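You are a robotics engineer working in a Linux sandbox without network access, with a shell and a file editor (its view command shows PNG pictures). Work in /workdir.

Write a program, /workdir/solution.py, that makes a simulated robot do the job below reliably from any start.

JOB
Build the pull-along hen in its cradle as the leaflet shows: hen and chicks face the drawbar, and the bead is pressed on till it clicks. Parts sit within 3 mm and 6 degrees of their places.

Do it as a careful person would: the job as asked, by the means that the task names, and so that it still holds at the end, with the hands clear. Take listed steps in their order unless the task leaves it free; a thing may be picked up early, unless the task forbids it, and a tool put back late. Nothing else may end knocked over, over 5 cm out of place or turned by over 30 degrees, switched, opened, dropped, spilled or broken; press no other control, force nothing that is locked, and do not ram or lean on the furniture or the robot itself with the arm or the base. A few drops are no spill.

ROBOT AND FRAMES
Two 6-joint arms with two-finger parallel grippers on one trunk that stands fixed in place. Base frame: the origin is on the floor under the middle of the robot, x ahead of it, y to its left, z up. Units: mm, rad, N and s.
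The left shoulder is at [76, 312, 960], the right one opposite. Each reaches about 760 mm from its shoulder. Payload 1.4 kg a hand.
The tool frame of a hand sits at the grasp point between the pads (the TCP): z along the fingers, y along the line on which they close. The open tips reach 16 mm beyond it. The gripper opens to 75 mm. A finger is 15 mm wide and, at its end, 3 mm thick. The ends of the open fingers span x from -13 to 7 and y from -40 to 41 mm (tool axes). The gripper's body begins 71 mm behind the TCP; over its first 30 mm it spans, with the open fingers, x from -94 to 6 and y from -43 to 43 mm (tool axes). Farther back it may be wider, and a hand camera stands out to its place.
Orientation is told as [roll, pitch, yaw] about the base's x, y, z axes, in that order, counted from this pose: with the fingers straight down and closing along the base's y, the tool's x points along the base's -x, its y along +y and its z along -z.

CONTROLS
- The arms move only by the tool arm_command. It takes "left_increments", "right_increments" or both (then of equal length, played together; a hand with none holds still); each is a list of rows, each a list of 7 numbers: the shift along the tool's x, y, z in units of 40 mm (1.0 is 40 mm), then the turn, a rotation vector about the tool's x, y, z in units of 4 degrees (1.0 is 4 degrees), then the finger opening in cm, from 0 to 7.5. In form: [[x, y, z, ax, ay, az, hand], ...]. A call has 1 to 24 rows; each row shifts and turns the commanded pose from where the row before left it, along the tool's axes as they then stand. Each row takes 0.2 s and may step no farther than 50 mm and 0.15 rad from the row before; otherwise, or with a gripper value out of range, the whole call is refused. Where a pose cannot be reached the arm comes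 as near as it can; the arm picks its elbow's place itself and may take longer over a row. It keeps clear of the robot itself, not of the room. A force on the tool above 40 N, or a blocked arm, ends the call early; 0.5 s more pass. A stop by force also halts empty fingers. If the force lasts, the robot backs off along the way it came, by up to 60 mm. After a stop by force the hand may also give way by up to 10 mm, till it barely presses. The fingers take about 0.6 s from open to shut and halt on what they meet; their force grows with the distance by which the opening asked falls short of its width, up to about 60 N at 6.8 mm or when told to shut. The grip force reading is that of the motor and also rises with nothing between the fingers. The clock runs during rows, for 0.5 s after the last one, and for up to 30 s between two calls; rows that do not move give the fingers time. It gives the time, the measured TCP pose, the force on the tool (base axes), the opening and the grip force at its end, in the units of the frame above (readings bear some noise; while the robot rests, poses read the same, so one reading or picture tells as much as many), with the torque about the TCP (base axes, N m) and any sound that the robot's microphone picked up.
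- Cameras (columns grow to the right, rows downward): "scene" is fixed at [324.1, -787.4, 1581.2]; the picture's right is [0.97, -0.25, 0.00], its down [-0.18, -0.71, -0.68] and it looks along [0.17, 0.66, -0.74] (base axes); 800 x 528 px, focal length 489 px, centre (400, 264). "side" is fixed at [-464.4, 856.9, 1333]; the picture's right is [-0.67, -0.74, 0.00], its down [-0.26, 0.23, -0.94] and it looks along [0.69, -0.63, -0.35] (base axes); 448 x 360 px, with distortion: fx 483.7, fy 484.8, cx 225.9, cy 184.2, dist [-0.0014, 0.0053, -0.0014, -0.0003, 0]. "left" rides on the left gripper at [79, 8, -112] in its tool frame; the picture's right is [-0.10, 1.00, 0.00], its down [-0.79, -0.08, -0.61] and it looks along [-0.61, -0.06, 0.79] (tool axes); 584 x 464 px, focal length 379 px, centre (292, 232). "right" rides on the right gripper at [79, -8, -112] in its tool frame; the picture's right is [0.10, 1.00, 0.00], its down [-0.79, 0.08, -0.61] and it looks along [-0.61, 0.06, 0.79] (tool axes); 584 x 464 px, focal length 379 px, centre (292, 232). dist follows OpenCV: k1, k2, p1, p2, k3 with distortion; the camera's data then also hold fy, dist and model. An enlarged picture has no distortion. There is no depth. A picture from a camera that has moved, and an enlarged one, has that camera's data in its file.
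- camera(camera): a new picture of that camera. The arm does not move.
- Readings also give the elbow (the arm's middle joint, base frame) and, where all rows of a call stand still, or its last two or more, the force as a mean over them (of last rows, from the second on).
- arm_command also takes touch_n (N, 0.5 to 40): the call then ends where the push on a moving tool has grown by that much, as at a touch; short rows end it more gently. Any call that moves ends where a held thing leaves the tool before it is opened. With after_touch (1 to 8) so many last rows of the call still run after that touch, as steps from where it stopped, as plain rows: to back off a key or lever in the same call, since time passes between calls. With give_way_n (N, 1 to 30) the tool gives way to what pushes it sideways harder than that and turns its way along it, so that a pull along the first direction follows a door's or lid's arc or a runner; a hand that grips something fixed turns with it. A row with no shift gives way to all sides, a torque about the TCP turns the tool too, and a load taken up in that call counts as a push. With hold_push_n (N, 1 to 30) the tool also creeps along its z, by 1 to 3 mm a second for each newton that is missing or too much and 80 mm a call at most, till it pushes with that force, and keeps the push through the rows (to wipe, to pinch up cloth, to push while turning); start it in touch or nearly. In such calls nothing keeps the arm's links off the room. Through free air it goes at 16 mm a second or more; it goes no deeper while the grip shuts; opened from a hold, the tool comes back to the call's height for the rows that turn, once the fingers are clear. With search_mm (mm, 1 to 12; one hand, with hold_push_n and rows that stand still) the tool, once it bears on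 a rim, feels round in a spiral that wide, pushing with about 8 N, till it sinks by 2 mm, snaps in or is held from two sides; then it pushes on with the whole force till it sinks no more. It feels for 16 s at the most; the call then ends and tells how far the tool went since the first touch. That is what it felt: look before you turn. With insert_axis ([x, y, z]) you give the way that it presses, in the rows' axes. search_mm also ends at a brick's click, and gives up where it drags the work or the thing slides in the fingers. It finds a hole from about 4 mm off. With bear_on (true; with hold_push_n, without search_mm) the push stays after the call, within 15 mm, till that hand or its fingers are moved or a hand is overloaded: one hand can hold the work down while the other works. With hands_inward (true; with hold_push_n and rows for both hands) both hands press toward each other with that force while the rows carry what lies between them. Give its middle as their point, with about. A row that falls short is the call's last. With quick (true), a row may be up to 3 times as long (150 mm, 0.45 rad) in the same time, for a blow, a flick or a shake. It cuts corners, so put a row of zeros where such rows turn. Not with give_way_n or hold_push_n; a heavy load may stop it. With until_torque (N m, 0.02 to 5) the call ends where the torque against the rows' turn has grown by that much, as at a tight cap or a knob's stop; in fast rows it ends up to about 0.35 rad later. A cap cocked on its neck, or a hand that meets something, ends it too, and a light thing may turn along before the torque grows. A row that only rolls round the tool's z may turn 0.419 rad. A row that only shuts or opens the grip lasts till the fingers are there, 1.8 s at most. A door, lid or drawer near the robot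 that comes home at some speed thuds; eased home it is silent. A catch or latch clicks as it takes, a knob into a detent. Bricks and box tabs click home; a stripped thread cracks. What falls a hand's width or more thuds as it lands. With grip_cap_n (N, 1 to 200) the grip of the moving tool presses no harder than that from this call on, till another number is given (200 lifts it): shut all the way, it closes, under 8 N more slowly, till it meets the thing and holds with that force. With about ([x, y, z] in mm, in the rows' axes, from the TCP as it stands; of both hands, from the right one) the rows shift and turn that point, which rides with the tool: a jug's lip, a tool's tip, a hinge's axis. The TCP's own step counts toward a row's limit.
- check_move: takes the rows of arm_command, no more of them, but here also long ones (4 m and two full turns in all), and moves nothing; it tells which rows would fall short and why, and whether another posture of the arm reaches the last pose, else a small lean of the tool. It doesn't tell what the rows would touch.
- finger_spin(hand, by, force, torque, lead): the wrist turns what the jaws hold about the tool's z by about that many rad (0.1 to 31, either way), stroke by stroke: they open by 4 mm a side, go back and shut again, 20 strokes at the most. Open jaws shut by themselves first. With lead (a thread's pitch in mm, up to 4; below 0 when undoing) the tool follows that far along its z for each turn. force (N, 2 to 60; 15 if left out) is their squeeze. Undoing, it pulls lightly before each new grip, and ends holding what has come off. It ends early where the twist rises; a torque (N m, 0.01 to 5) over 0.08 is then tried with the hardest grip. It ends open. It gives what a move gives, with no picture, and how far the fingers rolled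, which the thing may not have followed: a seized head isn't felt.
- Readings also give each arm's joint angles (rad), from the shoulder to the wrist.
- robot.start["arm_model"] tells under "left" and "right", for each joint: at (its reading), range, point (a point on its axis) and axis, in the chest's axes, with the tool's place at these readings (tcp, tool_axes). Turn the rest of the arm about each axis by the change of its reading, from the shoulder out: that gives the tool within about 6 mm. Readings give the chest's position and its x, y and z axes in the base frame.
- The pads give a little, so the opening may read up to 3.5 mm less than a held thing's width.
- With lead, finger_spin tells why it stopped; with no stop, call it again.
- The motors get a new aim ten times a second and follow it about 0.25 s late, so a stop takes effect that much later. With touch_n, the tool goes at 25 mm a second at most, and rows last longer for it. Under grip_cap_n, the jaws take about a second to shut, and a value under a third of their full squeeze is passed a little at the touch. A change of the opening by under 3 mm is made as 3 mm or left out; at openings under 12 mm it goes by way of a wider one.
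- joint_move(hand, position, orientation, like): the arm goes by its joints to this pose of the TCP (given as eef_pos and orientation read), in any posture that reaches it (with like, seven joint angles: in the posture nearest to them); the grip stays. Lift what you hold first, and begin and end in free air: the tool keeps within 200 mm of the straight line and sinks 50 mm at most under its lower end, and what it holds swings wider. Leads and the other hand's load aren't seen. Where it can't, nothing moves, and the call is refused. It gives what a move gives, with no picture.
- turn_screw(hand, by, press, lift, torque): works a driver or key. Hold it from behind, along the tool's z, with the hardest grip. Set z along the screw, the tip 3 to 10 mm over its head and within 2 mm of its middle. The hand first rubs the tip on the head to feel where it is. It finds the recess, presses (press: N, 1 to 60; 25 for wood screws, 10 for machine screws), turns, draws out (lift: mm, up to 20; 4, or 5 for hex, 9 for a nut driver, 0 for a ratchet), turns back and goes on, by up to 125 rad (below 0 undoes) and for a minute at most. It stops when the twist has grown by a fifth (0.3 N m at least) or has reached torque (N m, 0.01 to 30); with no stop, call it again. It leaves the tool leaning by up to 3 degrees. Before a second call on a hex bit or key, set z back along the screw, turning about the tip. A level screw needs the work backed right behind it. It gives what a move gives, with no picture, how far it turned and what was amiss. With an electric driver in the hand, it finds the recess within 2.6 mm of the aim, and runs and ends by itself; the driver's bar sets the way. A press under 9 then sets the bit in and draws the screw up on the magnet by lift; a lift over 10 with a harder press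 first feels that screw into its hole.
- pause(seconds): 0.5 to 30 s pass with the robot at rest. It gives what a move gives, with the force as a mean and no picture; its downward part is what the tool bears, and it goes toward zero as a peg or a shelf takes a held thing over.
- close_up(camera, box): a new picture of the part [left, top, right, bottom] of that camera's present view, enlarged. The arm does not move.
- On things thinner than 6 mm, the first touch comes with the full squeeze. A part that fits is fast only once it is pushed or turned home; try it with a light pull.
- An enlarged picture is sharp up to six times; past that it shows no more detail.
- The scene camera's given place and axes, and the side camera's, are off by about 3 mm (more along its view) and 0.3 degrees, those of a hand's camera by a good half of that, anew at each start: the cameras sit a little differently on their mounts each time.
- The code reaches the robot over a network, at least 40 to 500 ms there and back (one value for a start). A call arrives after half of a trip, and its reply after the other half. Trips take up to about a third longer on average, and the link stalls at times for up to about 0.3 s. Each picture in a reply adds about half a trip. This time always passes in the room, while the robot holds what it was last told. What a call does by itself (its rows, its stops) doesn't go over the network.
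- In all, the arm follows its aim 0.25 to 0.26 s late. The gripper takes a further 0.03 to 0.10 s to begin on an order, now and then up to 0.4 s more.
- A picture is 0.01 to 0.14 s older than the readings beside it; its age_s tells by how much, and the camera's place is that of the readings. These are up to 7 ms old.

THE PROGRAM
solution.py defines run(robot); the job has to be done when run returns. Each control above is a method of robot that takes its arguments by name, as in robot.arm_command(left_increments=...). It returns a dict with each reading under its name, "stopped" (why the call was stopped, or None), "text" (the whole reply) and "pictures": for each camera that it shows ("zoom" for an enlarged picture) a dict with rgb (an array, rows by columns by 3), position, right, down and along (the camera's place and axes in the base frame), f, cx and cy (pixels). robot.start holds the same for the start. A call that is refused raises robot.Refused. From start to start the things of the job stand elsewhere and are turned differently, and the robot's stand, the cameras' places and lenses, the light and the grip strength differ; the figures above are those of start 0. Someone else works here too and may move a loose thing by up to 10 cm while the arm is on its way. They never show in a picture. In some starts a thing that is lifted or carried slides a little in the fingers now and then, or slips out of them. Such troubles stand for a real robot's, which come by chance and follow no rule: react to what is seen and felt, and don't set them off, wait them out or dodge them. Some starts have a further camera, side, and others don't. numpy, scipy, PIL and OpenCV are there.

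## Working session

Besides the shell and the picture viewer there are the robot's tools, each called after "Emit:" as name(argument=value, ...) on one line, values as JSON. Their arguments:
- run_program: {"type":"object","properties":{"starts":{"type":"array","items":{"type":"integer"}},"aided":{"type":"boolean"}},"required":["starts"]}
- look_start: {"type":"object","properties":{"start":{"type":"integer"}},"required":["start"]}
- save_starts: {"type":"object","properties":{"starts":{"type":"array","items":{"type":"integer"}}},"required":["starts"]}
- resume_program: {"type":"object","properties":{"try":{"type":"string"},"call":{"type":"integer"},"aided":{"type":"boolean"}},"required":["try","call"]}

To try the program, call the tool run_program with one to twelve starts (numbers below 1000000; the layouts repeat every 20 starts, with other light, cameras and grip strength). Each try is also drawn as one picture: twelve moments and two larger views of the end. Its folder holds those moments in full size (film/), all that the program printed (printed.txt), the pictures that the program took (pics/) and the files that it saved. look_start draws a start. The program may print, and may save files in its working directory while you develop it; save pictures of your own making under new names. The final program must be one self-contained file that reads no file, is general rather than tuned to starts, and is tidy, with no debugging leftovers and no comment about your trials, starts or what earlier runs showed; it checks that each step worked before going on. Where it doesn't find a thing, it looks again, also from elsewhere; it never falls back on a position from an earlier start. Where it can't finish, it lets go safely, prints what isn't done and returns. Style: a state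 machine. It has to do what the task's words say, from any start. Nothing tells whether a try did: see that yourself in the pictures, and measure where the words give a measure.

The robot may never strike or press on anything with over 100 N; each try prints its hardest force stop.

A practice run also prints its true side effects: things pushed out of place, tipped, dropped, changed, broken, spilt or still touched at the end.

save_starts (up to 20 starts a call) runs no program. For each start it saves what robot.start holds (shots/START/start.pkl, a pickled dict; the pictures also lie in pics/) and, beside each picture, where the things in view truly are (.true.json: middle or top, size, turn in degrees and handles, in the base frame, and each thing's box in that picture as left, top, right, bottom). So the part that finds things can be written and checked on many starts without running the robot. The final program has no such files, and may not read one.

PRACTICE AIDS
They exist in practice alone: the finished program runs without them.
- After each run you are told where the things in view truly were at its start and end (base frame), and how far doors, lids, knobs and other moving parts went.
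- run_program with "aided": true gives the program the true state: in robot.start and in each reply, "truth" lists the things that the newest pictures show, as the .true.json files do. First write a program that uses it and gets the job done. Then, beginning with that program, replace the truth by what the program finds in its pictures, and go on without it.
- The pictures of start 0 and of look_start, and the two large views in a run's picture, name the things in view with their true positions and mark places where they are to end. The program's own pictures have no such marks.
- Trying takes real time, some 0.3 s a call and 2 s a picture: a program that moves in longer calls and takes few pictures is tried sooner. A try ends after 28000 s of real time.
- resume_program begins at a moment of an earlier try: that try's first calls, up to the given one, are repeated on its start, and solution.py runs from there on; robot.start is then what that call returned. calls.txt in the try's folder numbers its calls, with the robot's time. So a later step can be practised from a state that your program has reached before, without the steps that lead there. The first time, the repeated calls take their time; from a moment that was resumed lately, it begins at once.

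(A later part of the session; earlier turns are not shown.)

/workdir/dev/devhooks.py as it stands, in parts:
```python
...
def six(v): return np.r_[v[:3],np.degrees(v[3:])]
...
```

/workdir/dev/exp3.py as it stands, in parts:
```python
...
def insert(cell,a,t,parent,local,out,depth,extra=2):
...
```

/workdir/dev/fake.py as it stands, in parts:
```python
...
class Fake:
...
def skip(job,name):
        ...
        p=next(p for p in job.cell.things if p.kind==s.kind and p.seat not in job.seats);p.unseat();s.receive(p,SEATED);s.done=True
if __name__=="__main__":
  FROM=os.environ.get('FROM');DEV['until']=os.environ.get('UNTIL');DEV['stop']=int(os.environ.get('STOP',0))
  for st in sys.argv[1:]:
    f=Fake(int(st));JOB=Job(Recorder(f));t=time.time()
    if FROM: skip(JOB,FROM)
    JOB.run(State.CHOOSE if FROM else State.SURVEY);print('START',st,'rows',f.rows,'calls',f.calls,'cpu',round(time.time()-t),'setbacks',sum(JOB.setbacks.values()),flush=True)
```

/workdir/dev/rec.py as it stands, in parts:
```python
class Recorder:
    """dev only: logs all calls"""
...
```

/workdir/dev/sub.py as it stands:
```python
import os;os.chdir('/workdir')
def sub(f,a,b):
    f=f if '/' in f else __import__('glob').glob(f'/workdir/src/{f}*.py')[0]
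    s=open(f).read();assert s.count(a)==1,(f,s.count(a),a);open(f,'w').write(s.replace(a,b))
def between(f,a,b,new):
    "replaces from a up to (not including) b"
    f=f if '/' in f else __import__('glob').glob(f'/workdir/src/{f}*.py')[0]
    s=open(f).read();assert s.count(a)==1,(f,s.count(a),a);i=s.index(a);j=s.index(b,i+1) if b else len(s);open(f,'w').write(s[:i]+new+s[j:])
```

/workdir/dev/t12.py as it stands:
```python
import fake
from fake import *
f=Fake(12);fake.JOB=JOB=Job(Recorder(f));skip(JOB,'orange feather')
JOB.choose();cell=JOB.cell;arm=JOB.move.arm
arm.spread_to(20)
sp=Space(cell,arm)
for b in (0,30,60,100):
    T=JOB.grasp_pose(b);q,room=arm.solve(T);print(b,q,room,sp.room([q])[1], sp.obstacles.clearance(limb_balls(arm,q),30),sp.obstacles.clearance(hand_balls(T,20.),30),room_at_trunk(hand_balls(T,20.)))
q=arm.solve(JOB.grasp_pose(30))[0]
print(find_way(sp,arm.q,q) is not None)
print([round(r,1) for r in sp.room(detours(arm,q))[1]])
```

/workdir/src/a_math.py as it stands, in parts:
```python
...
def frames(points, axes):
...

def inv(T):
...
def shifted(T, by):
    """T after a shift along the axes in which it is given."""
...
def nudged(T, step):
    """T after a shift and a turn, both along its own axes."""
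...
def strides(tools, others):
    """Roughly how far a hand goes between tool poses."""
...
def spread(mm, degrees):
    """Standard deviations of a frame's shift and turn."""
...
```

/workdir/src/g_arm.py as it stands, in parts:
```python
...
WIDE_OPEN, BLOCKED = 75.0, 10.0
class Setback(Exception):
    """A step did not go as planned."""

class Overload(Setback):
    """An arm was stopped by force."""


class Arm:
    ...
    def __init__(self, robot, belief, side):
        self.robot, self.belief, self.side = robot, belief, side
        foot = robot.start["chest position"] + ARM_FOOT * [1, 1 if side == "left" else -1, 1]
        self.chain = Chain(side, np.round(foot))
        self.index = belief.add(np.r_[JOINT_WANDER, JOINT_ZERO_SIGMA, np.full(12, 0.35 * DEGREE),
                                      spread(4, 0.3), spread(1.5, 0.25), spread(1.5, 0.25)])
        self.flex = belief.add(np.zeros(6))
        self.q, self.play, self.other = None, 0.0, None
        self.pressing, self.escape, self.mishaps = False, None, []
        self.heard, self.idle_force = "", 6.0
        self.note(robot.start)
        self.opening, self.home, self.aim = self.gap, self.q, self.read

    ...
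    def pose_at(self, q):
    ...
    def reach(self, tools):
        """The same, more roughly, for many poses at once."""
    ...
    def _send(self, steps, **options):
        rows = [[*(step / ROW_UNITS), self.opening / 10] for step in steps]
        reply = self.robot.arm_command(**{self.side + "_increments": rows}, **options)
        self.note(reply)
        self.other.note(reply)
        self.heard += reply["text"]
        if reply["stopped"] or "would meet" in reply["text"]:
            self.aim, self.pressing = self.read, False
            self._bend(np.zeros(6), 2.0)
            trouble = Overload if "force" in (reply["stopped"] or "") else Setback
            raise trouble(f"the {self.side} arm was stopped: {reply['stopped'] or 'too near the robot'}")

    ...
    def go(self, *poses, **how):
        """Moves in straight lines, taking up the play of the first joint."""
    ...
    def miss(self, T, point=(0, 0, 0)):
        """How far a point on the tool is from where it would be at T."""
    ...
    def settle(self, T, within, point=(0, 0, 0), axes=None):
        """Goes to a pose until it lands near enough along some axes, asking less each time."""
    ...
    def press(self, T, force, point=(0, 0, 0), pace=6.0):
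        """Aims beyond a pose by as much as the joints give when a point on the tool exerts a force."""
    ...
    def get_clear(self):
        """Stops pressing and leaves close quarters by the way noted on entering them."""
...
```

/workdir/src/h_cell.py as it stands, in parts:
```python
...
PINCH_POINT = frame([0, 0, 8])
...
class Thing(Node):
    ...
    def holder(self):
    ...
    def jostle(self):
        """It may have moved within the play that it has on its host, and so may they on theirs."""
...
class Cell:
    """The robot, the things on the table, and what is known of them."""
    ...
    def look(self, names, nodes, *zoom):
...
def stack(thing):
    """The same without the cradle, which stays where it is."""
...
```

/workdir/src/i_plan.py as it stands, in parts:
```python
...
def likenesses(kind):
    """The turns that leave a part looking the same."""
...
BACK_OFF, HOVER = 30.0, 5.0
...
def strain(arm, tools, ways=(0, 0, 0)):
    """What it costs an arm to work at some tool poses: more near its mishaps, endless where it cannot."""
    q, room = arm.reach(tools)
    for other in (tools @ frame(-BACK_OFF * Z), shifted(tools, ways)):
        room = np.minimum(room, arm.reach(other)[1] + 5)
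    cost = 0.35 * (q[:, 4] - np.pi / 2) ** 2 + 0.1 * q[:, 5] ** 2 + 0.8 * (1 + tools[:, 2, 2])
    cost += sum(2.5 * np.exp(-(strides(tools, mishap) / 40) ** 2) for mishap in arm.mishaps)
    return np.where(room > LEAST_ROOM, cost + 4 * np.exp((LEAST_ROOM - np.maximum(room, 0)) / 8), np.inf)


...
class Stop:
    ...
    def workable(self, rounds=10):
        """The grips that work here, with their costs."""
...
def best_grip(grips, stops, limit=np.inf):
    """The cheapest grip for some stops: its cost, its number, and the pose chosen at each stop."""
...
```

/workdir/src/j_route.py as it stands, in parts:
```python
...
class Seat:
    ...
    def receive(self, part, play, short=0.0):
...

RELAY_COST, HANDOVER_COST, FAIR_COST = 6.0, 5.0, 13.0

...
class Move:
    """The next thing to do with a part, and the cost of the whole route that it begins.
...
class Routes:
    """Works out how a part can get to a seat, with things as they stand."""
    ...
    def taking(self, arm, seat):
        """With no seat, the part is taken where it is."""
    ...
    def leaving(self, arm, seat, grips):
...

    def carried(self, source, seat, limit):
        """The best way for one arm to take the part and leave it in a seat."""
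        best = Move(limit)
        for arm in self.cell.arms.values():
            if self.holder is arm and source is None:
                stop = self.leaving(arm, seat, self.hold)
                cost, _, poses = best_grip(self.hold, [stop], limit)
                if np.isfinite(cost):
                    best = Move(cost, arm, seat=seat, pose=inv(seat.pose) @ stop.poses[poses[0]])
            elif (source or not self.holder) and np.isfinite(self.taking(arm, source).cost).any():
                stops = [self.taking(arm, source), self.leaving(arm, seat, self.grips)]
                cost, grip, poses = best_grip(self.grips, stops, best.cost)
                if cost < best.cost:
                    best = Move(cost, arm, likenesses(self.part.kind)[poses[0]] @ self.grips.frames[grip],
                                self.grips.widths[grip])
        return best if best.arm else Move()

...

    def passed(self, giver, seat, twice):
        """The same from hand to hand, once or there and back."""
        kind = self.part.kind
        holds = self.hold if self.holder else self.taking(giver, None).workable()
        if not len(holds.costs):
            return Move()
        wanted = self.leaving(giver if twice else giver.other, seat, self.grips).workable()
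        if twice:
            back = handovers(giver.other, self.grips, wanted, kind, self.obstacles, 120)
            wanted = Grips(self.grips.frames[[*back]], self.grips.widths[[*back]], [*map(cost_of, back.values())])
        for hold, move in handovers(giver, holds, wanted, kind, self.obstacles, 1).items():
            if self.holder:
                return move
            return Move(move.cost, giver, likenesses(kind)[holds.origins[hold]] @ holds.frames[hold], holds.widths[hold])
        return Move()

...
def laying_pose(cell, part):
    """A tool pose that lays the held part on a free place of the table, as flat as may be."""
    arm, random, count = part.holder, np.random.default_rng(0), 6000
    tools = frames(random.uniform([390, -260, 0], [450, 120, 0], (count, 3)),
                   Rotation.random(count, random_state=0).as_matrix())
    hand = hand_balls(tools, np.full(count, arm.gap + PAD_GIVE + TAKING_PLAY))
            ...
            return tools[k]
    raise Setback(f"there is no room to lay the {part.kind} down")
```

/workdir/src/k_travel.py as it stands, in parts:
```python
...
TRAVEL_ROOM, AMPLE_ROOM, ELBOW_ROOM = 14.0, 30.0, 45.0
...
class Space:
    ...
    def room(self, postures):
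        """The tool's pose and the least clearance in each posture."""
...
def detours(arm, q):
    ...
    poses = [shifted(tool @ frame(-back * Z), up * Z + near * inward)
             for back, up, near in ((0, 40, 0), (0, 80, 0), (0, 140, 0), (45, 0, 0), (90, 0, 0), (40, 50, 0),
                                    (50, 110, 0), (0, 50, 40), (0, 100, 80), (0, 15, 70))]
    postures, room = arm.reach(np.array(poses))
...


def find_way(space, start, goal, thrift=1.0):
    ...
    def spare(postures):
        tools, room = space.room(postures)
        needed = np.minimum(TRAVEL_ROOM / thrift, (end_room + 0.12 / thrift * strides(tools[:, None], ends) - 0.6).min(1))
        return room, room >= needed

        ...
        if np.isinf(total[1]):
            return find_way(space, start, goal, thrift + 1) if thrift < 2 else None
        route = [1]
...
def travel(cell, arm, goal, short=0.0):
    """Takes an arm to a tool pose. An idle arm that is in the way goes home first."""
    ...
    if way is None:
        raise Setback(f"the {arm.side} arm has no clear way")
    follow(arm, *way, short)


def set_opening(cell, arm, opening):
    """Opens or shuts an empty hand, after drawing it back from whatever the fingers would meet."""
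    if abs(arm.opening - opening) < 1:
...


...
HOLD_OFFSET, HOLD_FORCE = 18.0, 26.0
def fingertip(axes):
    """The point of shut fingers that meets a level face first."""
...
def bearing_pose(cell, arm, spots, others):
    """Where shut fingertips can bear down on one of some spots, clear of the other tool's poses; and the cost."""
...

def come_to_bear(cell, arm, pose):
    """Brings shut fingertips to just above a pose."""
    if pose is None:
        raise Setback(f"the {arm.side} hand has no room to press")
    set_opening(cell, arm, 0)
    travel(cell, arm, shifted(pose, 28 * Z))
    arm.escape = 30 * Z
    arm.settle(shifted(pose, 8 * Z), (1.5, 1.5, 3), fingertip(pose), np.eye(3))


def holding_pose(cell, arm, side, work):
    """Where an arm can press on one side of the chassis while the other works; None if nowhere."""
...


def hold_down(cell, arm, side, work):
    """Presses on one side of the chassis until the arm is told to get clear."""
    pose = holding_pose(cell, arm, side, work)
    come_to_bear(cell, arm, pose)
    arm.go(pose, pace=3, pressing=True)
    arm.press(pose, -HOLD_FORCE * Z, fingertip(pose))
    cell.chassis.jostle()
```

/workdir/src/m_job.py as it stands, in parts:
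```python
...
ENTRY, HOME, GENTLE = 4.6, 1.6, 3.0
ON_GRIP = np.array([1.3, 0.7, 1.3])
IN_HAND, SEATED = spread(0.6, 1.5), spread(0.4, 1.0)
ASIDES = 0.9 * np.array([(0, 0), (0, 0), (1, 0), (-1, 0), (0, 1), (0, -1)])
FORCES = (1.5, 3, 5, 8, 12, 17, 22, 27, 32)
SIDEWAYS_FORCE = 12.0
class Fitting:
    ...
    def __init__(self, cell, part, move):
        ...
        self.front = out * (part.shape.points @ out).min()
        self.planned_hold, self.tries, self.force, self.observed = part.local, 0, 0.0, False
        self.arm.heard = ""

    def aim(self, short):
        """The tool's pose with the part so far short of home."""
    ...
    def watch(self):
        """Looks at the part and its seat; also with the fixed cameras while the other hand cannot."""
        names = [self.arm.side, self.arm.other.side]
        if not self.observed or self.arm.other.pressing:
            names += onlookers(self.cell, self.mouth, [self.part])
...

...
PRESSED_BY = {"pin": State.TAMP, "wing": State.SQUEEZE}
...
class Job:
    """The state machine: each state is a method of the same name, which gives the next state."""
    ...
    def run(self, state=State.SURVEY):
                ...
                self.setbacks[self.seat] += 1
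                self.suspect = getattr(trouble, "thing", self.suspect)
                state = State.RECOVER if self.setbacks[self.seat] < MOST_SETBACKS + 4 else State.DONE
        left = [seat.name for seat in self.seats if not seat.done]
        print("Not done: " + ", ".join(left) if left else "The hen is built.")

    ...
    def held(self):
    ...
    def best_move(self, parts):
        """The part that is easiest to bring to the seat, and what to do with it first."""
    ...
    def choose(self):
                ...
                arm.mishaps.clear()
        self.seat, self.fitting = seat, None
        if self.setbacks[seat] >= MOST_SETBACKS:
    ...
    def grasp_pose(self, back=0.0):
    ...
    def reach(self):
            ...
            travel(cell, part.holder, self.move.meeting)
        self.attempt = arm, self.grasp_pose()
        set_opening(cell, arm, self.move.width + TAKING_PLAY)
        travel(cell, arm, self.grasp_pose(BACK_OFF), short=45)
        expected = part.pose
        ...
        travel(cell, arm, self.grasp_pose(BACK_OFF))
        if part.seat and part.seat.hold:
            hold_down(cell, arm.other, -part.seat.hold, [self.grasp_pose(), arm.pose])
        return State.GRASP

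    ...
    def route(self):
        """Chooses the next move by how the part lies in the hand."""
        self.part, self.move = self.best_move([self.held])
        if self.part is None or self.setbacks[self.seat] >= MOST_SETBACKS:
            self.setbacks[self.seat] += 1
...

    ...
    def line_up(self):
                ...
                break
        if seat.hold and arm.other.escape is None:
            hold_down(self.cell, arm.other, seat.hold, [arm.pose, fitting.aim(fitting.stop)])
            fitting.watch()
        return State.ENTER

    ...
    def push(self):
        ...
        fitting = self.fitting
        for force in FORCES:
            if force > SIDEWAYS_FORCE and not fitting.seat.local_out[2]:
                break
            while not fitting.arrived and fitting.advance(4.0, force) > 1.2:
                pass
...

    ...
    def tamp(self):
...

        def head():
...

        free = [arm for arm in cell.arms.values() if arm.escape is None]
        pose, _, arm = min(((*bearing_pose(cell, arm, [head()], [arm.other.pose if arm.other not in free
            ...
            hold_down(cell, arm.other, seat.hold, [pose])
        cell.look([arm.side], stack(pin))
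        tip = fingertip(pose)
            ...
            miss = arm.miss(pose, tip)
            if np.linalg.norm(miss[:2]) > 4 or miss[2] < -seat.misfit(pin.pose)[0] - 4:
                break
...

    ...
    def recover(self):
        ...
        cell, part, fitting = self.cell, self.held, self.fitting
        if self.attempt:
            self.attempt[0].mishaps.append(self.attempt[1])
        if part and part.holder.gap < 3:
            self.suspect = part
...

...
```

```bash
cd /workdir && pkill -f fake.py; pkill -f "for s in"; python3 - <<'E'
import sys;sys.path.insert(0,'dev')
from sub import *
sub('g_','''class Overload(Setback):
    """An arm was stopped by force."""
''','''class Impasse(Setback):
    """A step cannot be done as planned, however often it is tried."""
''')
sub('g_','''            trouble = Overload if "force" in (reply["stopped"] or "") else Setback
            raise trouble(f"the''','''            raise Setback(f"the''')
sub('g_','self.opening, self.home, self.aim = self.gap, self.q, self.read','self.opening, self.home, self.aim = min(self.gap, WIDE_OPEN), self.q, self.read')
sub('i_plan','room = np.minimum(room, arm.reach(other)[1] + 5)','room = np.minimum(room, arm.reach(other)[1] + 3)')
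sub('k_','''             for back, up, near in ((0, 40, 0), (0, 80, 0), (0, 140, 0), (45, 0, 0), (90, 0, 0), (40, 50, 0),
                                    (50, 110, 0), (0, 50, 40), (0, 100, 80), (0, 15, 70))]''',
'''             for back, up, near in ((0, 40, 0), (0, 80, 0), (0, 140, 0), (45, 0, 0), (90, 0, 0), (40, 50, 0),
                                    (50, 110, 0), (0, 50, 40), (0, 100, 80), (0, 15, 70), (0, 25, 10), (20, 0, 20))]''')
sub('k_','''        needed = np.minimum(TRAVEL_ROOM / thrift, (end_room + 0.12 / thrift * strides(tools[:, None], ends) - 0.6).min(1))
        return room, room >= needed''','''        near_ends = end_room + 0.12 / thrift * strides(tools[:, None], ends) - 0.6 * thrift
        return room, room >= np.minimum(TRAVEL_ROOM / thrift, near_ends.min(1))''')
sub('k_','if thrift < 2 else None','if thrift < 3 else None')
sub('k_','raise Setback(f"the {arm.side} arm has no clear way")','raise Impasse(f"the {arm.side} arm has no clear way")')
between('k_','def come_to_bear','def holding_pose','''def come_to_bear(cell, arm, pose):
    """Brings shut fingertips to just above a pose."""
    set_opening(cell, arm, 0)
    travel(cell, arm, shifted(pose, 28 * Z))
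    arm.escape = 30 * Z
    arm.settle(shifted(pose, 8 * Z), (1.5, 1.5, 3), fingertip(pose), np.eye(3))


''')
between('k_','def hold_down',None,'''def hold_down(cell, arm, side, work):
    """Presses on one side of the chassis until the arm is told to get clear; tells whether there is room to."""
    pose = holding_pose(cell, arm, side, work)
    if pose is not None:
        come_to_bear(cell, arm, pose)
        arm.go(pose, pace=3, pressing=True)
        arm.press(pose, -HOLD_FORCE * Z, fingertip(pose))
        cell.chassis.jostle()
    return pose is not None
''')
sub('j_','RELAY_COST, HANDOVER_COST, FAIR_COST = 6.0, 5.0, 13.0','RELAY_COST, HANDOVER_COST, UNHELD_COST, FAIR_COST = 6.0, 5.0, 6.0, 13.0')
between('j_','    def carried(','    def passed(','''    def unheld(self, arm, seat, side, tool):
        """Whether work at a seat leaves the other hand no room to hold the chassis down, where it should."""
        return bool(seat and seat.hold) and holding_pose(self.cell, arm.other, side * seat.hold, [tool]) is None

    def carried(self, source, seat, limit):
        """The best way for one arm to take the part and leave it in a seat."""
        best = Move(limit)
        for arm in self.cell.arms.values():
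            if self.holder is arm and source is None:
                grips, stops = self.hold, [self.leaving(arm, seat, self.hold)]
            elif (source or not self.holder) and np.isfinite(self.taking(arm, source).cost).any():
                grips, stops = self.grips, [self.taking(arm, source), self.leaving(arm, seat, self.grips)]
            else:
                continue
            cost, grip, chosen = best_grip(grips, stops, best.cost)
            if np.isinf(cost):
                continue
            poses, tool = [stop.poses[k] for stop, k in zip(stops, chosen)], grips.frames[grip]
            cost += UNHELD_COST * self.unheld(arm, seat, 1, poses[-1] @ tool)
            if cost < best.cost and len(stops) == 1:
                best = Move(cost, arm, seat=seat, pose=inv(seat.pose) @ poses[0])
            elif cost < best.cost and not self.unheld(arm, source or self.part.seat, -1, poses[0] @ tool):
                best = Move(cost, arm, likenesses(self.part.kind)[chosen[0]] @ tool, grips.widths[grip])
        return best if best.arm else Move()

    def relayed(self, relay, seat, limit):
        """The same by way of another seat."""
        onward = self.carried(relay, seat, limit - RELAY_COST)
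        if not onward.arm:
            return Move()
        move = self.carried(None, relay, limit - RELAY_COST - onward.cost)
        move.cost += onward.cost + RELAY_COST
        return move

''')
sub('m_','IN_HAND, SEATED = spread(0.6, 1.5), spread(0.4, 1.0)','IN_HAND, SEATED = spread([0.6, 0.3, 0.6], [0.6, 1.5, 0.6]), spread(0.4, 1.0)')
sub('m_','''        self.planned_hold, self.tries, self.force, self.observed = part.local, 0, 0.0, False
''','''        self.planned_hold, self.tries, self.force = part.local, 0, 0.0
        self.observed, self.backed = False, not self.seat.hold
''')
sub('m_','''also with the fixed cameras while the other hand cannot."""''','''also with the fixed cameras after a miss, or while the other hand cannot."""''')
sub('m_','if not self.observed or self.arm.other.pressing:','if self.tries or not self.observed or self.arm.other.pressing:')
sub('m_','''                self.suspect = getattr(trouble, "thing", self.suspect)
''','''                self.suspect = getattr(trouble, "thing", self.suspect)
                if self.attempt:
                    self.attempt[0].mishaps += [self.attempt[1]] * (4 if isinstance(trouble, Impasse) else 1)
''')
sub('m_','''        if self.attempt:
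            self.attempt[0].mishaps.append(self.attempt[1])
''','')
sub('m_','self.seat, self.fitting = seat, None','self.seat, self.fitting, self.attempt = seat, None, None')
sub('m_','''        if part.seat and part.seat.hold:
            hold_down(cell, arm.other, -part.seat.hold, [self.grasp_pose(), arm.pose])
''','''        if part.seat and part.seat.hold and not hold_down(cell, arm.other, -part.seat.hold, [self.grasp_pose(), arm.pose]):
            raise Impasse("there is no room to hold the chassis down")
''')
sub('m_','''        if seat.hold and arm.other.escape is None:
            hold_down(self.cell, arm.other, seat.hold, [arm.pose, fitting.aim(fitting.stop)])
            fitting.watch()
''','''        if not fitting.backed and hold_down(self.cell, arm.other, seat.hold, [arm.pose, fitting.aim(fitting.stop)]):
            fitting.backed = True
            fitting.watch()
''')
sub('m_','''        for force in FORCES:
            if force > SIDEWAYS_FORCE and not fitting.seat.local_out[2]:
                break
''','''        most = GENTLE if not fitting.backed else FORCES[-1] if fitting.seat.local_out[2] else SIDEWAYS_FORCE
        for force in (force for force in FORCES if force <= most):
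''')
between('m_','        free = [arm for arm in cell.arms.values() if arm.escape is None]','        cell.look([arm.side], stack(pin))','''        plans = []
        for arm in (arm for arm in cell.arms.values() if arm.escape is None):
            other = arm.other
            pose, cost = bearing_pose(cell, arm, [head()], [other.pose if other.pressing else other.pose_at(other.home)])
            if pose is not None and (other.pressing or holding_pose(cell, other, seat.hold, [pose]) is not None):
                plans.append((cost, arm, pose))
        if not plans:
            raise Setback("there is no room to press the pin home")
        _, arm, pose = min(plans, key=lambda plan: plan[0])
        self.attempt = arm, pose
        come_to_bear(cell, arm, pose)
        if not arm.other.pressing and not hold_down(cell, arm.other, seat.hold, [pose]):
            raise Impasse("there is no room to hold the chassis down")
''')
sub('m_','np.linalg.norm(miss[:2]) > 4 or','np.linalg.norm(miss[:2]) > 6 or')
sub('m_','''        set_opening(cell, arm, opening)
        travel(cell, arm, self.grasp_pose(BACK_OFF + 10))''','''        self.attempt = arm, self.grasp_pose()
        set_opening(cell, arm, opening)
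        travel(cell, arm, self.grasp_pose(BACK_OFF + 10))''')
E
grep -n Overload src/*.py dev/*.py; cat dev/lib.py dev/res dev/devhooks.py; cd dev; python3 t12.py | tail -2
```

```text
"offline: loads the dev program's code (without experiment) and gives access to a run's shots"
import sys,os;sys.path.insert(0,'/workdir/dev')
from util import *
import mk
exec(mk.text())
def shots(run):
    "list of dicts: n, cam, view (View with estimated pose), bodies [(owner, shape name, pose)], arms"
    S=pickle.load(open(f'/workdir/runs/{run}/shots.pkl','rb'));F=[c['file'] for c in calls(run) if c['file']];out={}
    for s in S:
        s['file']=F[s['n']-1];out[s['n']]=s
    return out
def view_of(s): return View(load(s['file']),s['pose'],(1,1,1) if s['balance'] is None else s['balance'])
def bodies_of(s): return [(SHAPES[n],T) for o,n,T in s['bodies'] if n]
#!/bin/sh
# dev/res RUN CALL [extra python] : builds a solution.py that resumes from a checkpoint
cd /workdir; cat > dev/_res.py <<EOF
DEV['stop']=1
def body(robot):
    job=restore(robot,'$1',$2);job.setbacks.clear()
    $3
    job.run(State.CHOOSE)
run=devrun(body)
EOF
dev/b _res

import sys,pickle,time,os
np.set_printoptions(precision=2,suppress=True,linewidth=220)
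def overlay(view,bodies,s=1,which=None,gamma=.75):
    D=Drawing(view,bodies);im=cv2.resize((255*(np.clip(view.rgb,0,255)/255)**gamma).astype(np.uint8),None,fx=s,fy=s,interpolation=cv2.INTER_CUBIC)
    for i in(which if which is not None else range(len(bodies))):
        e=D.edges(i,4,3000)
        for p,o in zip(e['pixel'],e['outline']): cv2.circle(im,tuple(np.round(((p+.5)*s-.5)*16).astype(int)),9,(255,0,255) if o else (0,255,255),-1,cv2.LINE_AA,4)
    return im
def six(v): return np.r_[v[:3],np.degrees(v[3:])]
DEV=dict(n=0,shots=[],save=True,tag='')
def nameof(n): return getattr(n,'kind',None) or getattr(n,'side',None) or getattr(n,'name','?')
_snap=Cell.snap
def _flush(cell):
    for (cam,view),n,tag,st in DEV.pop('last',[]):
        view.pose=cam.pose if st==[a.read.tobytes() for a in cell.arms.values()] else view.pose
        owners,bodies=cell.bodies(cam)
        DEV['shots'].append(dict(n=n,cam=cam.name,pose=view.pose,balance=cam.balance,tag=tag,bodies=[(nameof(o),next((k for k,v in SHAPES.items() if v is s),None),T) for o,(s,T) in zip(owners,bodies)],
            arms={h:dict(pose=a.pose,read=a.read,gap=a.gap) for h,a in cell.arms.items()}))
def snap(self,name,*zoom):
    shot=_snap(self,name,*zoom);DEV['n']+=1;DEV['cell']=self;shot[1].n=DEV['n']
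    DEV.setdefault('last',[]).append((shot,DEV['n'],DEV['tag'],[a.read.tobytes() for a in self.arms.values()]));return shot
Cell.snap=snap
_send=Arm._send
def send(self,rows,**kw):
    if 'cell' in DEV: _flush(DEV['cell'])
    _send(self,rows,**kw)
    tx=self.robot.log[-1][2]['text']
    for l in tx.split('\n'):
        if any(w in l.lower() for w in('sound','click','thud','heard','short','reach')): print('    SAID',l[:200])
Arm._send=send
_fit=Cell.fit
def fit(self,shot,node,*a,**k):
    t=time.process_time();f=_fit(self,shot,node,*a,**k)
    if f.expected>=15: print(f"    #{getattr(shot[1],'n',0)} {shot[0].name} {nameof(node)} exp {f.expected} cnt {f.count} sup {f.support:.2f} sure {f.sureness:.2f} det {f.detail:.2f} d",six(offset(f.start,f.pose)),'sd',six(np.sqrt(np.diag(np.linalg.inv(f.information+f.prior))))[:3],'wide' if a else '')
    return f
Cell.fit=fit
def devrun(body):
    def run(robot):
        out=sys.stdout;sys.stdout=open('log.txt','w',buffering=1);robot=Recorder(robot)
        try: body(robot)
        except BaseException:
            import traceback;traceback.print_exc(file=sys.stdout);print(traceback.format_exc()[-600:],file=out)
        finally:
            if 'cell' in DEV: _flush(DEV['cell'])
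            robot.save();pickle.dump(DEV['shots'],open('shots.pkl','wb'));sys.stdout=out
    return run
def truth_frames(robot):
    d={}
    tr=robot.start['truth'];tr=tr['things'] if isinstance(tr,dict) else tr
    for x in tr: d.setdefault(x['name'],[]).append(x)
    return d
def populate(cell,G):
    flat=on_table
    cell.chassis=cell.add('chassis',cell.add('cradle',None,frame([550.2,-100.1,796.7]),flat(.5,.2)),np.eye(4),spread([.7,.7,.05],[.02,.02,.15]))
    cell.trays={n:cell.add(n,None,np.array(g),flat(.7,.4)) for n,g in zip(TRAY_LAYOUT,G)};cell.parts={}
    for n,tray in cell.trays.items():
        for kind,at,depth in TRAY_LAYOUT[n]:
            s=Seat('tray',kind,tray,at,Z,depth);s.part=cell.add(kind,tray,s.local,spread(.5,1.5));s.part.seat=s;cell.parts.setdefault(kind,[]).append(s.part)
    cell.parts['bar']=[cell.add('bar',None,np.array(G[2]),flat(1,1))]
    cell.parts['bead']=[cell.add('bead',None,frame([*G[3],740]),flat(6,.01))]
def ori(pitch=0,yaw=0,lean=0):
    return turn(Z,yaw)@turn(Y,-pitch)@turn(X,lean)@HAND_DOWN
def jgo(a,goal,**kw):
    q1,room=a.solve(goal)
    if room<0: print('   OUT OF REACH',room)
    n=int(np.ceil(max(np.abs(q1-a.q).max()/.1,1)))
    a.drive([a.chain.tool(a.q+(q1-a.q)*k/n) for k in range(1,n+1)],pace=40)
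class _CP(pickle.Pickler):
    def persistent_id(self,o):
        if isinstance(o,Recorder): return 'robot'
        if isinstance(o,Shape): return 'shape:'+next(k for k,v in SHAPES.items() if v is o)
        if isinstance(o,type) and globals().get(o.__name__) is o: return 'class:'+o.__name__
        if isinstance(o,View): return 'view:'+repr((o.f,o.centre.tolist(),o.width,o.height))
def checkpoint(job,name):
    robot=job.cell.robot;n=DEV.get('base',0)+len(robot.log)-1
    os.makedirs('ck',exist_ok=True);_CP(open(f'ck/{n}.pkl','wb')).dump(job);print('CHECKPOINT',n,name)
def restore(robot,run,n):
    class U(pickle.Unpickler):
        def persistent_load(self,p):
            if p=='robot': return robot
            k,v=p.split(':',1)
            if k=='view':
                f,c,w,h=eval(v);return View(dict(rgb=np.zeros((h,w,3)),f=f,cx=c[0]+.5,cy=c[1]+.5),np.eye(4))
            return SHAPES[v] if k=='shape' else globals()[v]
    job=U(open(f'/workdir/runs/{run}/ck/{n}.pkl','rb')).load();DEV['base']=n
    for a in job.cell.arms.values():
        if 'left_eef_pos' in robot.start: a.note(robot.start)
    hen=next(t for t in job.cell.things if t.kind=='hen')
    for old,new in zip(job.seats,leaflet(job.cell.chassis,hen)):
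        if not old.part: old.local,old.depth,old.shorts=new.local,new.depth,new.shorts;old.__dict__.pop('perch',None) if not ('perch' in old.__dict__ and old.perch.part) else 0
    return job
True
[np.float64(30.0), np.float64(30.0), np.float64(30.0), np.float64(5.6), np.float64(9.8), np.float64(30.0), np.float64(30.0)]
```

```bash
cd /workdir && python3 - <<'E'
import sys;sys.path.insert(0,'dev')
from sub import *
sub('m_','''        self.part, self.move = self.best_move([self.held])
        if self.part is None or''','''        self.held.holder.other.get_clear()
        self.part, self.move = self.best_move([self.held])
        if self.part is None or''')
sub('dev/fake.py','''if __name__=="__main__":''','''def noisy(job,seed):
    rng=np.random.default_rng(seed);b=job.cell.belief
    for a in job.cell.arms.values(): b.x[a.index]=.8*rng.normal(0,np.sqrt(np.diag(b.P))[a.index])
    def look(s,n,nodes,*z):
        for t in nodes:
            if getattr(t,'holder',None) and not (job.fitting and job.fitting.arm.escape is not None):
                big=rng.random()<.06;d=rng.normal(0,spread([2,0,2],[0,7,0]) if big else spread([.3,.1,.3],[.2,.5,.2]))
                if big: print('   SLIDE',six(d))
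                t.base=nudged(PINCH_POINT,d)@inv(PINCH_POINT)@t.base
        return [True]*len(nodes)
    Cell.look=look
    def check(self,_c=Job.__dict__.get('plain_check',Job.check)):
        p=self.part
        if rng.random()<(.25 if p.kind in PRESSED_BY else .06) and p.seat is p.seat.whole:
            print('   SPOIL',p.kind);p.seat.receive(p,SEATED,4)
        return _c(self)
    Job.plain_check=Job.__dict__.get('plain_check',Job.check);Job.check=check
if __name__=="__main__":''')
sub('dev/fake.py','''f=Fake(int(st));JOB=Job(Recorder(f));t=time.time()
''','''f=Fake(int(st)%20);JOB=Job(Recorder(f));t=time.time()
    if int(st)>=20: noisy(JOB,int(st))
''')
E
cd dev; FROM="right wing" UNTIL="blue feather" STOP=4 python3 fake.py 6 | grep -E "^[A-Z_]+: |->.*cost|START|Trace|Error"; FROM="rear right linchpin" UNTIL="drawbar" STOP=9 python3 fake.py 24 2>&1| grep -E "^[A-Z_]+: |->.*cost|START|SLIDE|SPOIL|Trace|Error|== tamp"
```

```text
   -> right wing right cost 29.7 grip w 9.8 dir [ 0.01 -0.26 -0.97]
   -> right wing left cost 28.4 grip w 58.7 dir [0.74 0.12 0.66] MEET
   -> right wing right cost 19.6 grip w 38.3 dir [0.93 0.03 0.36] MEET
   -> right wing right cost 16.4 put right wing [8. 0. 0. 0. 0. 0.]
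   -> left wing right cost 14.1 grip w 9.8 dir [ 0.01 -0.54 -0.84]
   -> left wing left cost 12.3 grip w 38.1 dir [1.   0.02 0.  ] MEET
   -> left wing left cost 2.9 put left wing [0. 0. 0. 0. 0. 0.]
CHOOSE: there is no way to bring the blue feather
CHOOSE: there is no way to bring the blue feather
CHOOSE: there is no way to bring the blue feather
CHOOSE: there is no way to bring the blue feather
START 6 rows 656 calls 105 cpu 98 setbacks 4
   -> rear right linchpin right cost 9.2 grip w 13.0 dir [ 0.47  0.53 -0.71]
   -> rear right linchpin right cost 7.4 put rear right linchpin [  0.   0.   8.   0.   0. -72.]
== tamp [rear right linchpin] call 32 pic 0 cpu 14
   -> rear left linchpin right cost 3.2 grip w 13.0 dir [ 0.57  0.65 -0.5 ]
   -> rear left linchpin right cost 1.2 put rear left linchpin [  0.   0.   0.   0.   0. -60.]
   SPOIL pin
== tamp [rear left linchpin] call 75 pic 0 cpu 23
   SPOIL pin
CHECK: the rear left linchpin does not sit well
== tamp [rear left linchpin] call 89 pic 0 cpu 25
   SPOIL pin
CHECK: the rear left linchpin does not sit well
== tamp [rear left linchpin] call 109 pic 0 cpu 27
   -> front right linchpin left cost 8.6 grip w 13.0 dir [ 0.67  0.01 -0.74]
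   -> front right linchpin left cost 7.1 put front right linchpin [  0.   0.   8.   0.   0. -24.]
== tamp [front right linchpin] call 153 pic 0 cpu 33
   -> front left linchpin left cost 2.0 grip w 13.0 dir [ 0.41  0.01 -0.91]
   -> front left linchpin left cost 0.6 put front left linchpin [  0.   0.   0.   0.   0. -24.]
   SLIDE [ 0.39  0.    0.69  0.   -0.71  0.  ]
   -> drawbar left cost 4.6 grip w 25.3 dir [ 0.26 -0.37 -0.89]
START 24 rows 913 calls 196 cpu 38 setbacks 2
```

```bash
cd /workdir/dev && cat > t6.py <<'E'
import fake
from fake import *
for st in range(20):
  out=[]
  for name in ('hen','right wing','blue feather','orange feather','teal feather','comb'):
    f=Fake(st);fake.JOB=JOB=Job(Recorder(f));skip(JOB,name)
    seat=next(s for s in JOB.seats if s.name==name)
    p=next(p for p in JOB.cell.things if p.kind==seat.kind and p.seat not in JOB.seats)
    R=Routes(JOB.cell,p,.4);arm=JOB.cell.arms['right'];s=R.taking(arm,None);n=np.isfinite(s.cost).sum();w=s.workable()
    tools=p.pose@R.grips.frames;room=arm.reach(tools)[1];room=np.where(tools[:,2,2]<.25,room,-99)
    out.append(f'{seat.kind} {p.pose[:2,3].round()} {n}/{len(w.costs)} room {room.max():.0f}')
  print(st,' | '.join(out))
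E
python3 t6.py
```

```text
0 hen [ 636. -460.] 32/22 room 133 | wing [ 489. -426.] 1107/228 room 138 | blue [ 554. -499.] 251/82 room 79 | orange [ 564. -433.] 192/141 room 105 | teal [ 575. -366.] 159/111 room 140 | comb [ 500. -362.] 191/111 room 138
1 hen [ 658. -405.] 32/22 room 130 | wing [ 508. -399.] 1056/188 room 141 | blue [ 585. -459.] 235/47 room 70 | orange [ 583. -392.] 227/131 room 95 | teal [ 580. -324.] 176/119 room 141 | comb [ 506. -335.] 189/105 room 139
2 hen [ 633. -477.] 32/22 room 132 | wing [ 484. -456.] 1057/217 room 140 | blue [ 555. -524.] 269/65 room 68 | orange [ 559. -457.] 290/193 room 93 | teal [ 564. -389.] 286/202 room 142 | comb [ 489. -392.] 194/117 room 135
3 hen [ 682. -496.] 33/20 room 110 | wing [ 540. -448.] 893/203 room 136 | blue [ 597. -527.] 40/7 room 90 | orange [ 614. -462.] 34/16 room 115 | teal [ 631. -396.] 34/16 room 134 | comb [ 556. -386.] 138/104 room 143
4 hen [ 615. -398.] 203/142 room 99 | wing [ 477. -458.] 563/93 room 133 | blue [ 572. -479.] 112/24 room 88 | orange [ 541. -419.] 166/120 room 100 | teal [ 510. -359.] 310/229 room 120 | comb [ 447. -401.] 114/76 room 124
5 hen [ 660. -417.] 32/22 room 122 | wing [ 509. -423.] 961/185 room 140 | blue [ 591. -477.] 226/38 room 62 | orange [ 583. -410.] 284/142 room 87 | teal [ 576. -342.] 302/163 room 135 | comb [ 502. -359.] 184/100 room 138
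6 hen [ 713. -480.] 33/19 room 96 | wing [ 563. -472.] 801/116 room 137 | blue [ 639. -534.] 19/0 room 71 | orange [ 638. -466.] 24/6 room 89 | teal [ 637. -398.] 34/16 room 129 | comb [ 562. -408.] 135/78 room 133
7 hen [ 627. -490.] 32/22 room 120 | wing [ 477. -481.] 949/192 room 140 | blue [ 552. -542.] 250/61 room 58 | orange [ 552. -475.] 321/205 room 86 | teal [ 551. -407.] 371/224 room 134 | comb [ 476. -416.] 187/133 room 133
8 hen [ 599. -399.] 67/60 room 129 | wing [ 449. -406.] 1041/222 room 129 | blue [ 531. -459.] 352/125 room 79 | orange [ 523. -392.] 421/241 room 93 | teal [ 515. -325.] 471/271 room 136 | comb [ 441. -342.] 205/141 room 125
9 hen [ 601. -457.] 30/22 room 133 | wing [ 452. -441.] 1075/228 room 133 | blue [ 525. -506.] 353/125 room 67 | orange [ 527. -439.] 408/262 room 94 | teal [ 529. -371.] 439/275 room 141 | comb [ 454. -377.] 203/130 room 129
10 hen [ 619. -505.] 33/22 room 133 | wing [ 492. -424.] 1045/231 room 122 | blue [ 529. -515.] 267/160 room 102 | orange [ 561. -456.] 257/198 room 129 | teal [ 593. -396.] 260/163 room 121 | comb [ 523. -367.] 167/105 room 131
11 hen [ 612. -495.] 31/22 room 135 | wing [ 466. -457.] 1115/238 room 137 | blue [ 529. -532.] 318/107 room 73 | orange [ 541. -466.] 323/242 room 100 | teal [ 553. -399.] 317/247 room 139 | comb [ 478. -393.] 196/121 room 134
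12 hen [ 612. -517.] 32/22 room 137 | wing [ 480. -443.] 1098/243 room 127 | blue [ 522. -532.] 241/140 room 94 | orange [ 550. -471.] 212/159 room 123 | teal [ 579. -409.] 248/181 room 131 | comb [ 508. -385.] 182/113 room 137
13 hen [ 637. -432.] 104/65 room 111 | wing [ 488. -453.] 825/156 room 140 | blue [ 575. -498.] 152/23 room 63 | orange [ 561. -432.] 318/185 room 78 | teal [ 546. -366.] 398/202 room 128 | comb [ 475. -390.] 173/122 room 130
14 hen [ 630. -424.] 101/56 room 114 | wing [ 481. -444.] 870/169 room 137 | blue [ 567. -490.] 204/53 room 67 | orange [ 554. -424.] 339/195 room 81 | teal [ 540. -357.] 413/210 room 130 | comb [ 469. -381.] 179/127 room 132
15 hen [ 717. -465.] 33/19 room 99 | wing [ 569. -440.] 688/113 room 142 | blue [ 638. -510.] 28/0 room 85 | orange [ 644. -443.] 28/10 room 104 | teal [ 650. -375.] 32/14 room 128 | comb [ 575. -376.] 91/69 room 139
16 hen [ 631. -502.] 32/22 room 130 | wing [ 491. -445.] 1110/241 room 132 | blue [ 543. -528.] 54/13 room 87 | orange [ 564. -464.] 40/22 room 115 | teal [ 585. -399.] 41/23 room 139 | comb [ 511. -384.] 183/113 room 139
17 hen [ 626. -427.] 53/37 room 118 | wing [ 476. -442.] 906/181 room 138 | blue [ 561. -490.] 239/67 room 66 | orange [ 549. -424.] 351/205 room 82 | teal [ 538. -357.] 419/215 room 131 | comb [ 465. -378.] 183/129 room 130
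18 hen [ 659. -459.] 34/22 room 125 | wing [ 510. -440.] 1036/200 room 143 | blue [ 582. -507.] 146/13 room 73 | orange [ 585. -440.] 39/18 room 95 | teal [ 589. -372.] 40/22 room 142 | comb [ 514. -376.] 184/108 room 140
19 hen [ 678. -397.] 129/65 room 88 | wing [ 538. -452.] 523/69 room 122 | blue [ 633. -476.] 65/1 room 61 | orange [ 604. -415.] 115/51 room 69 | teal [ 575. -354.] 281/126 room 109 | comb [ 511. -394.] 103/70 room 121
```

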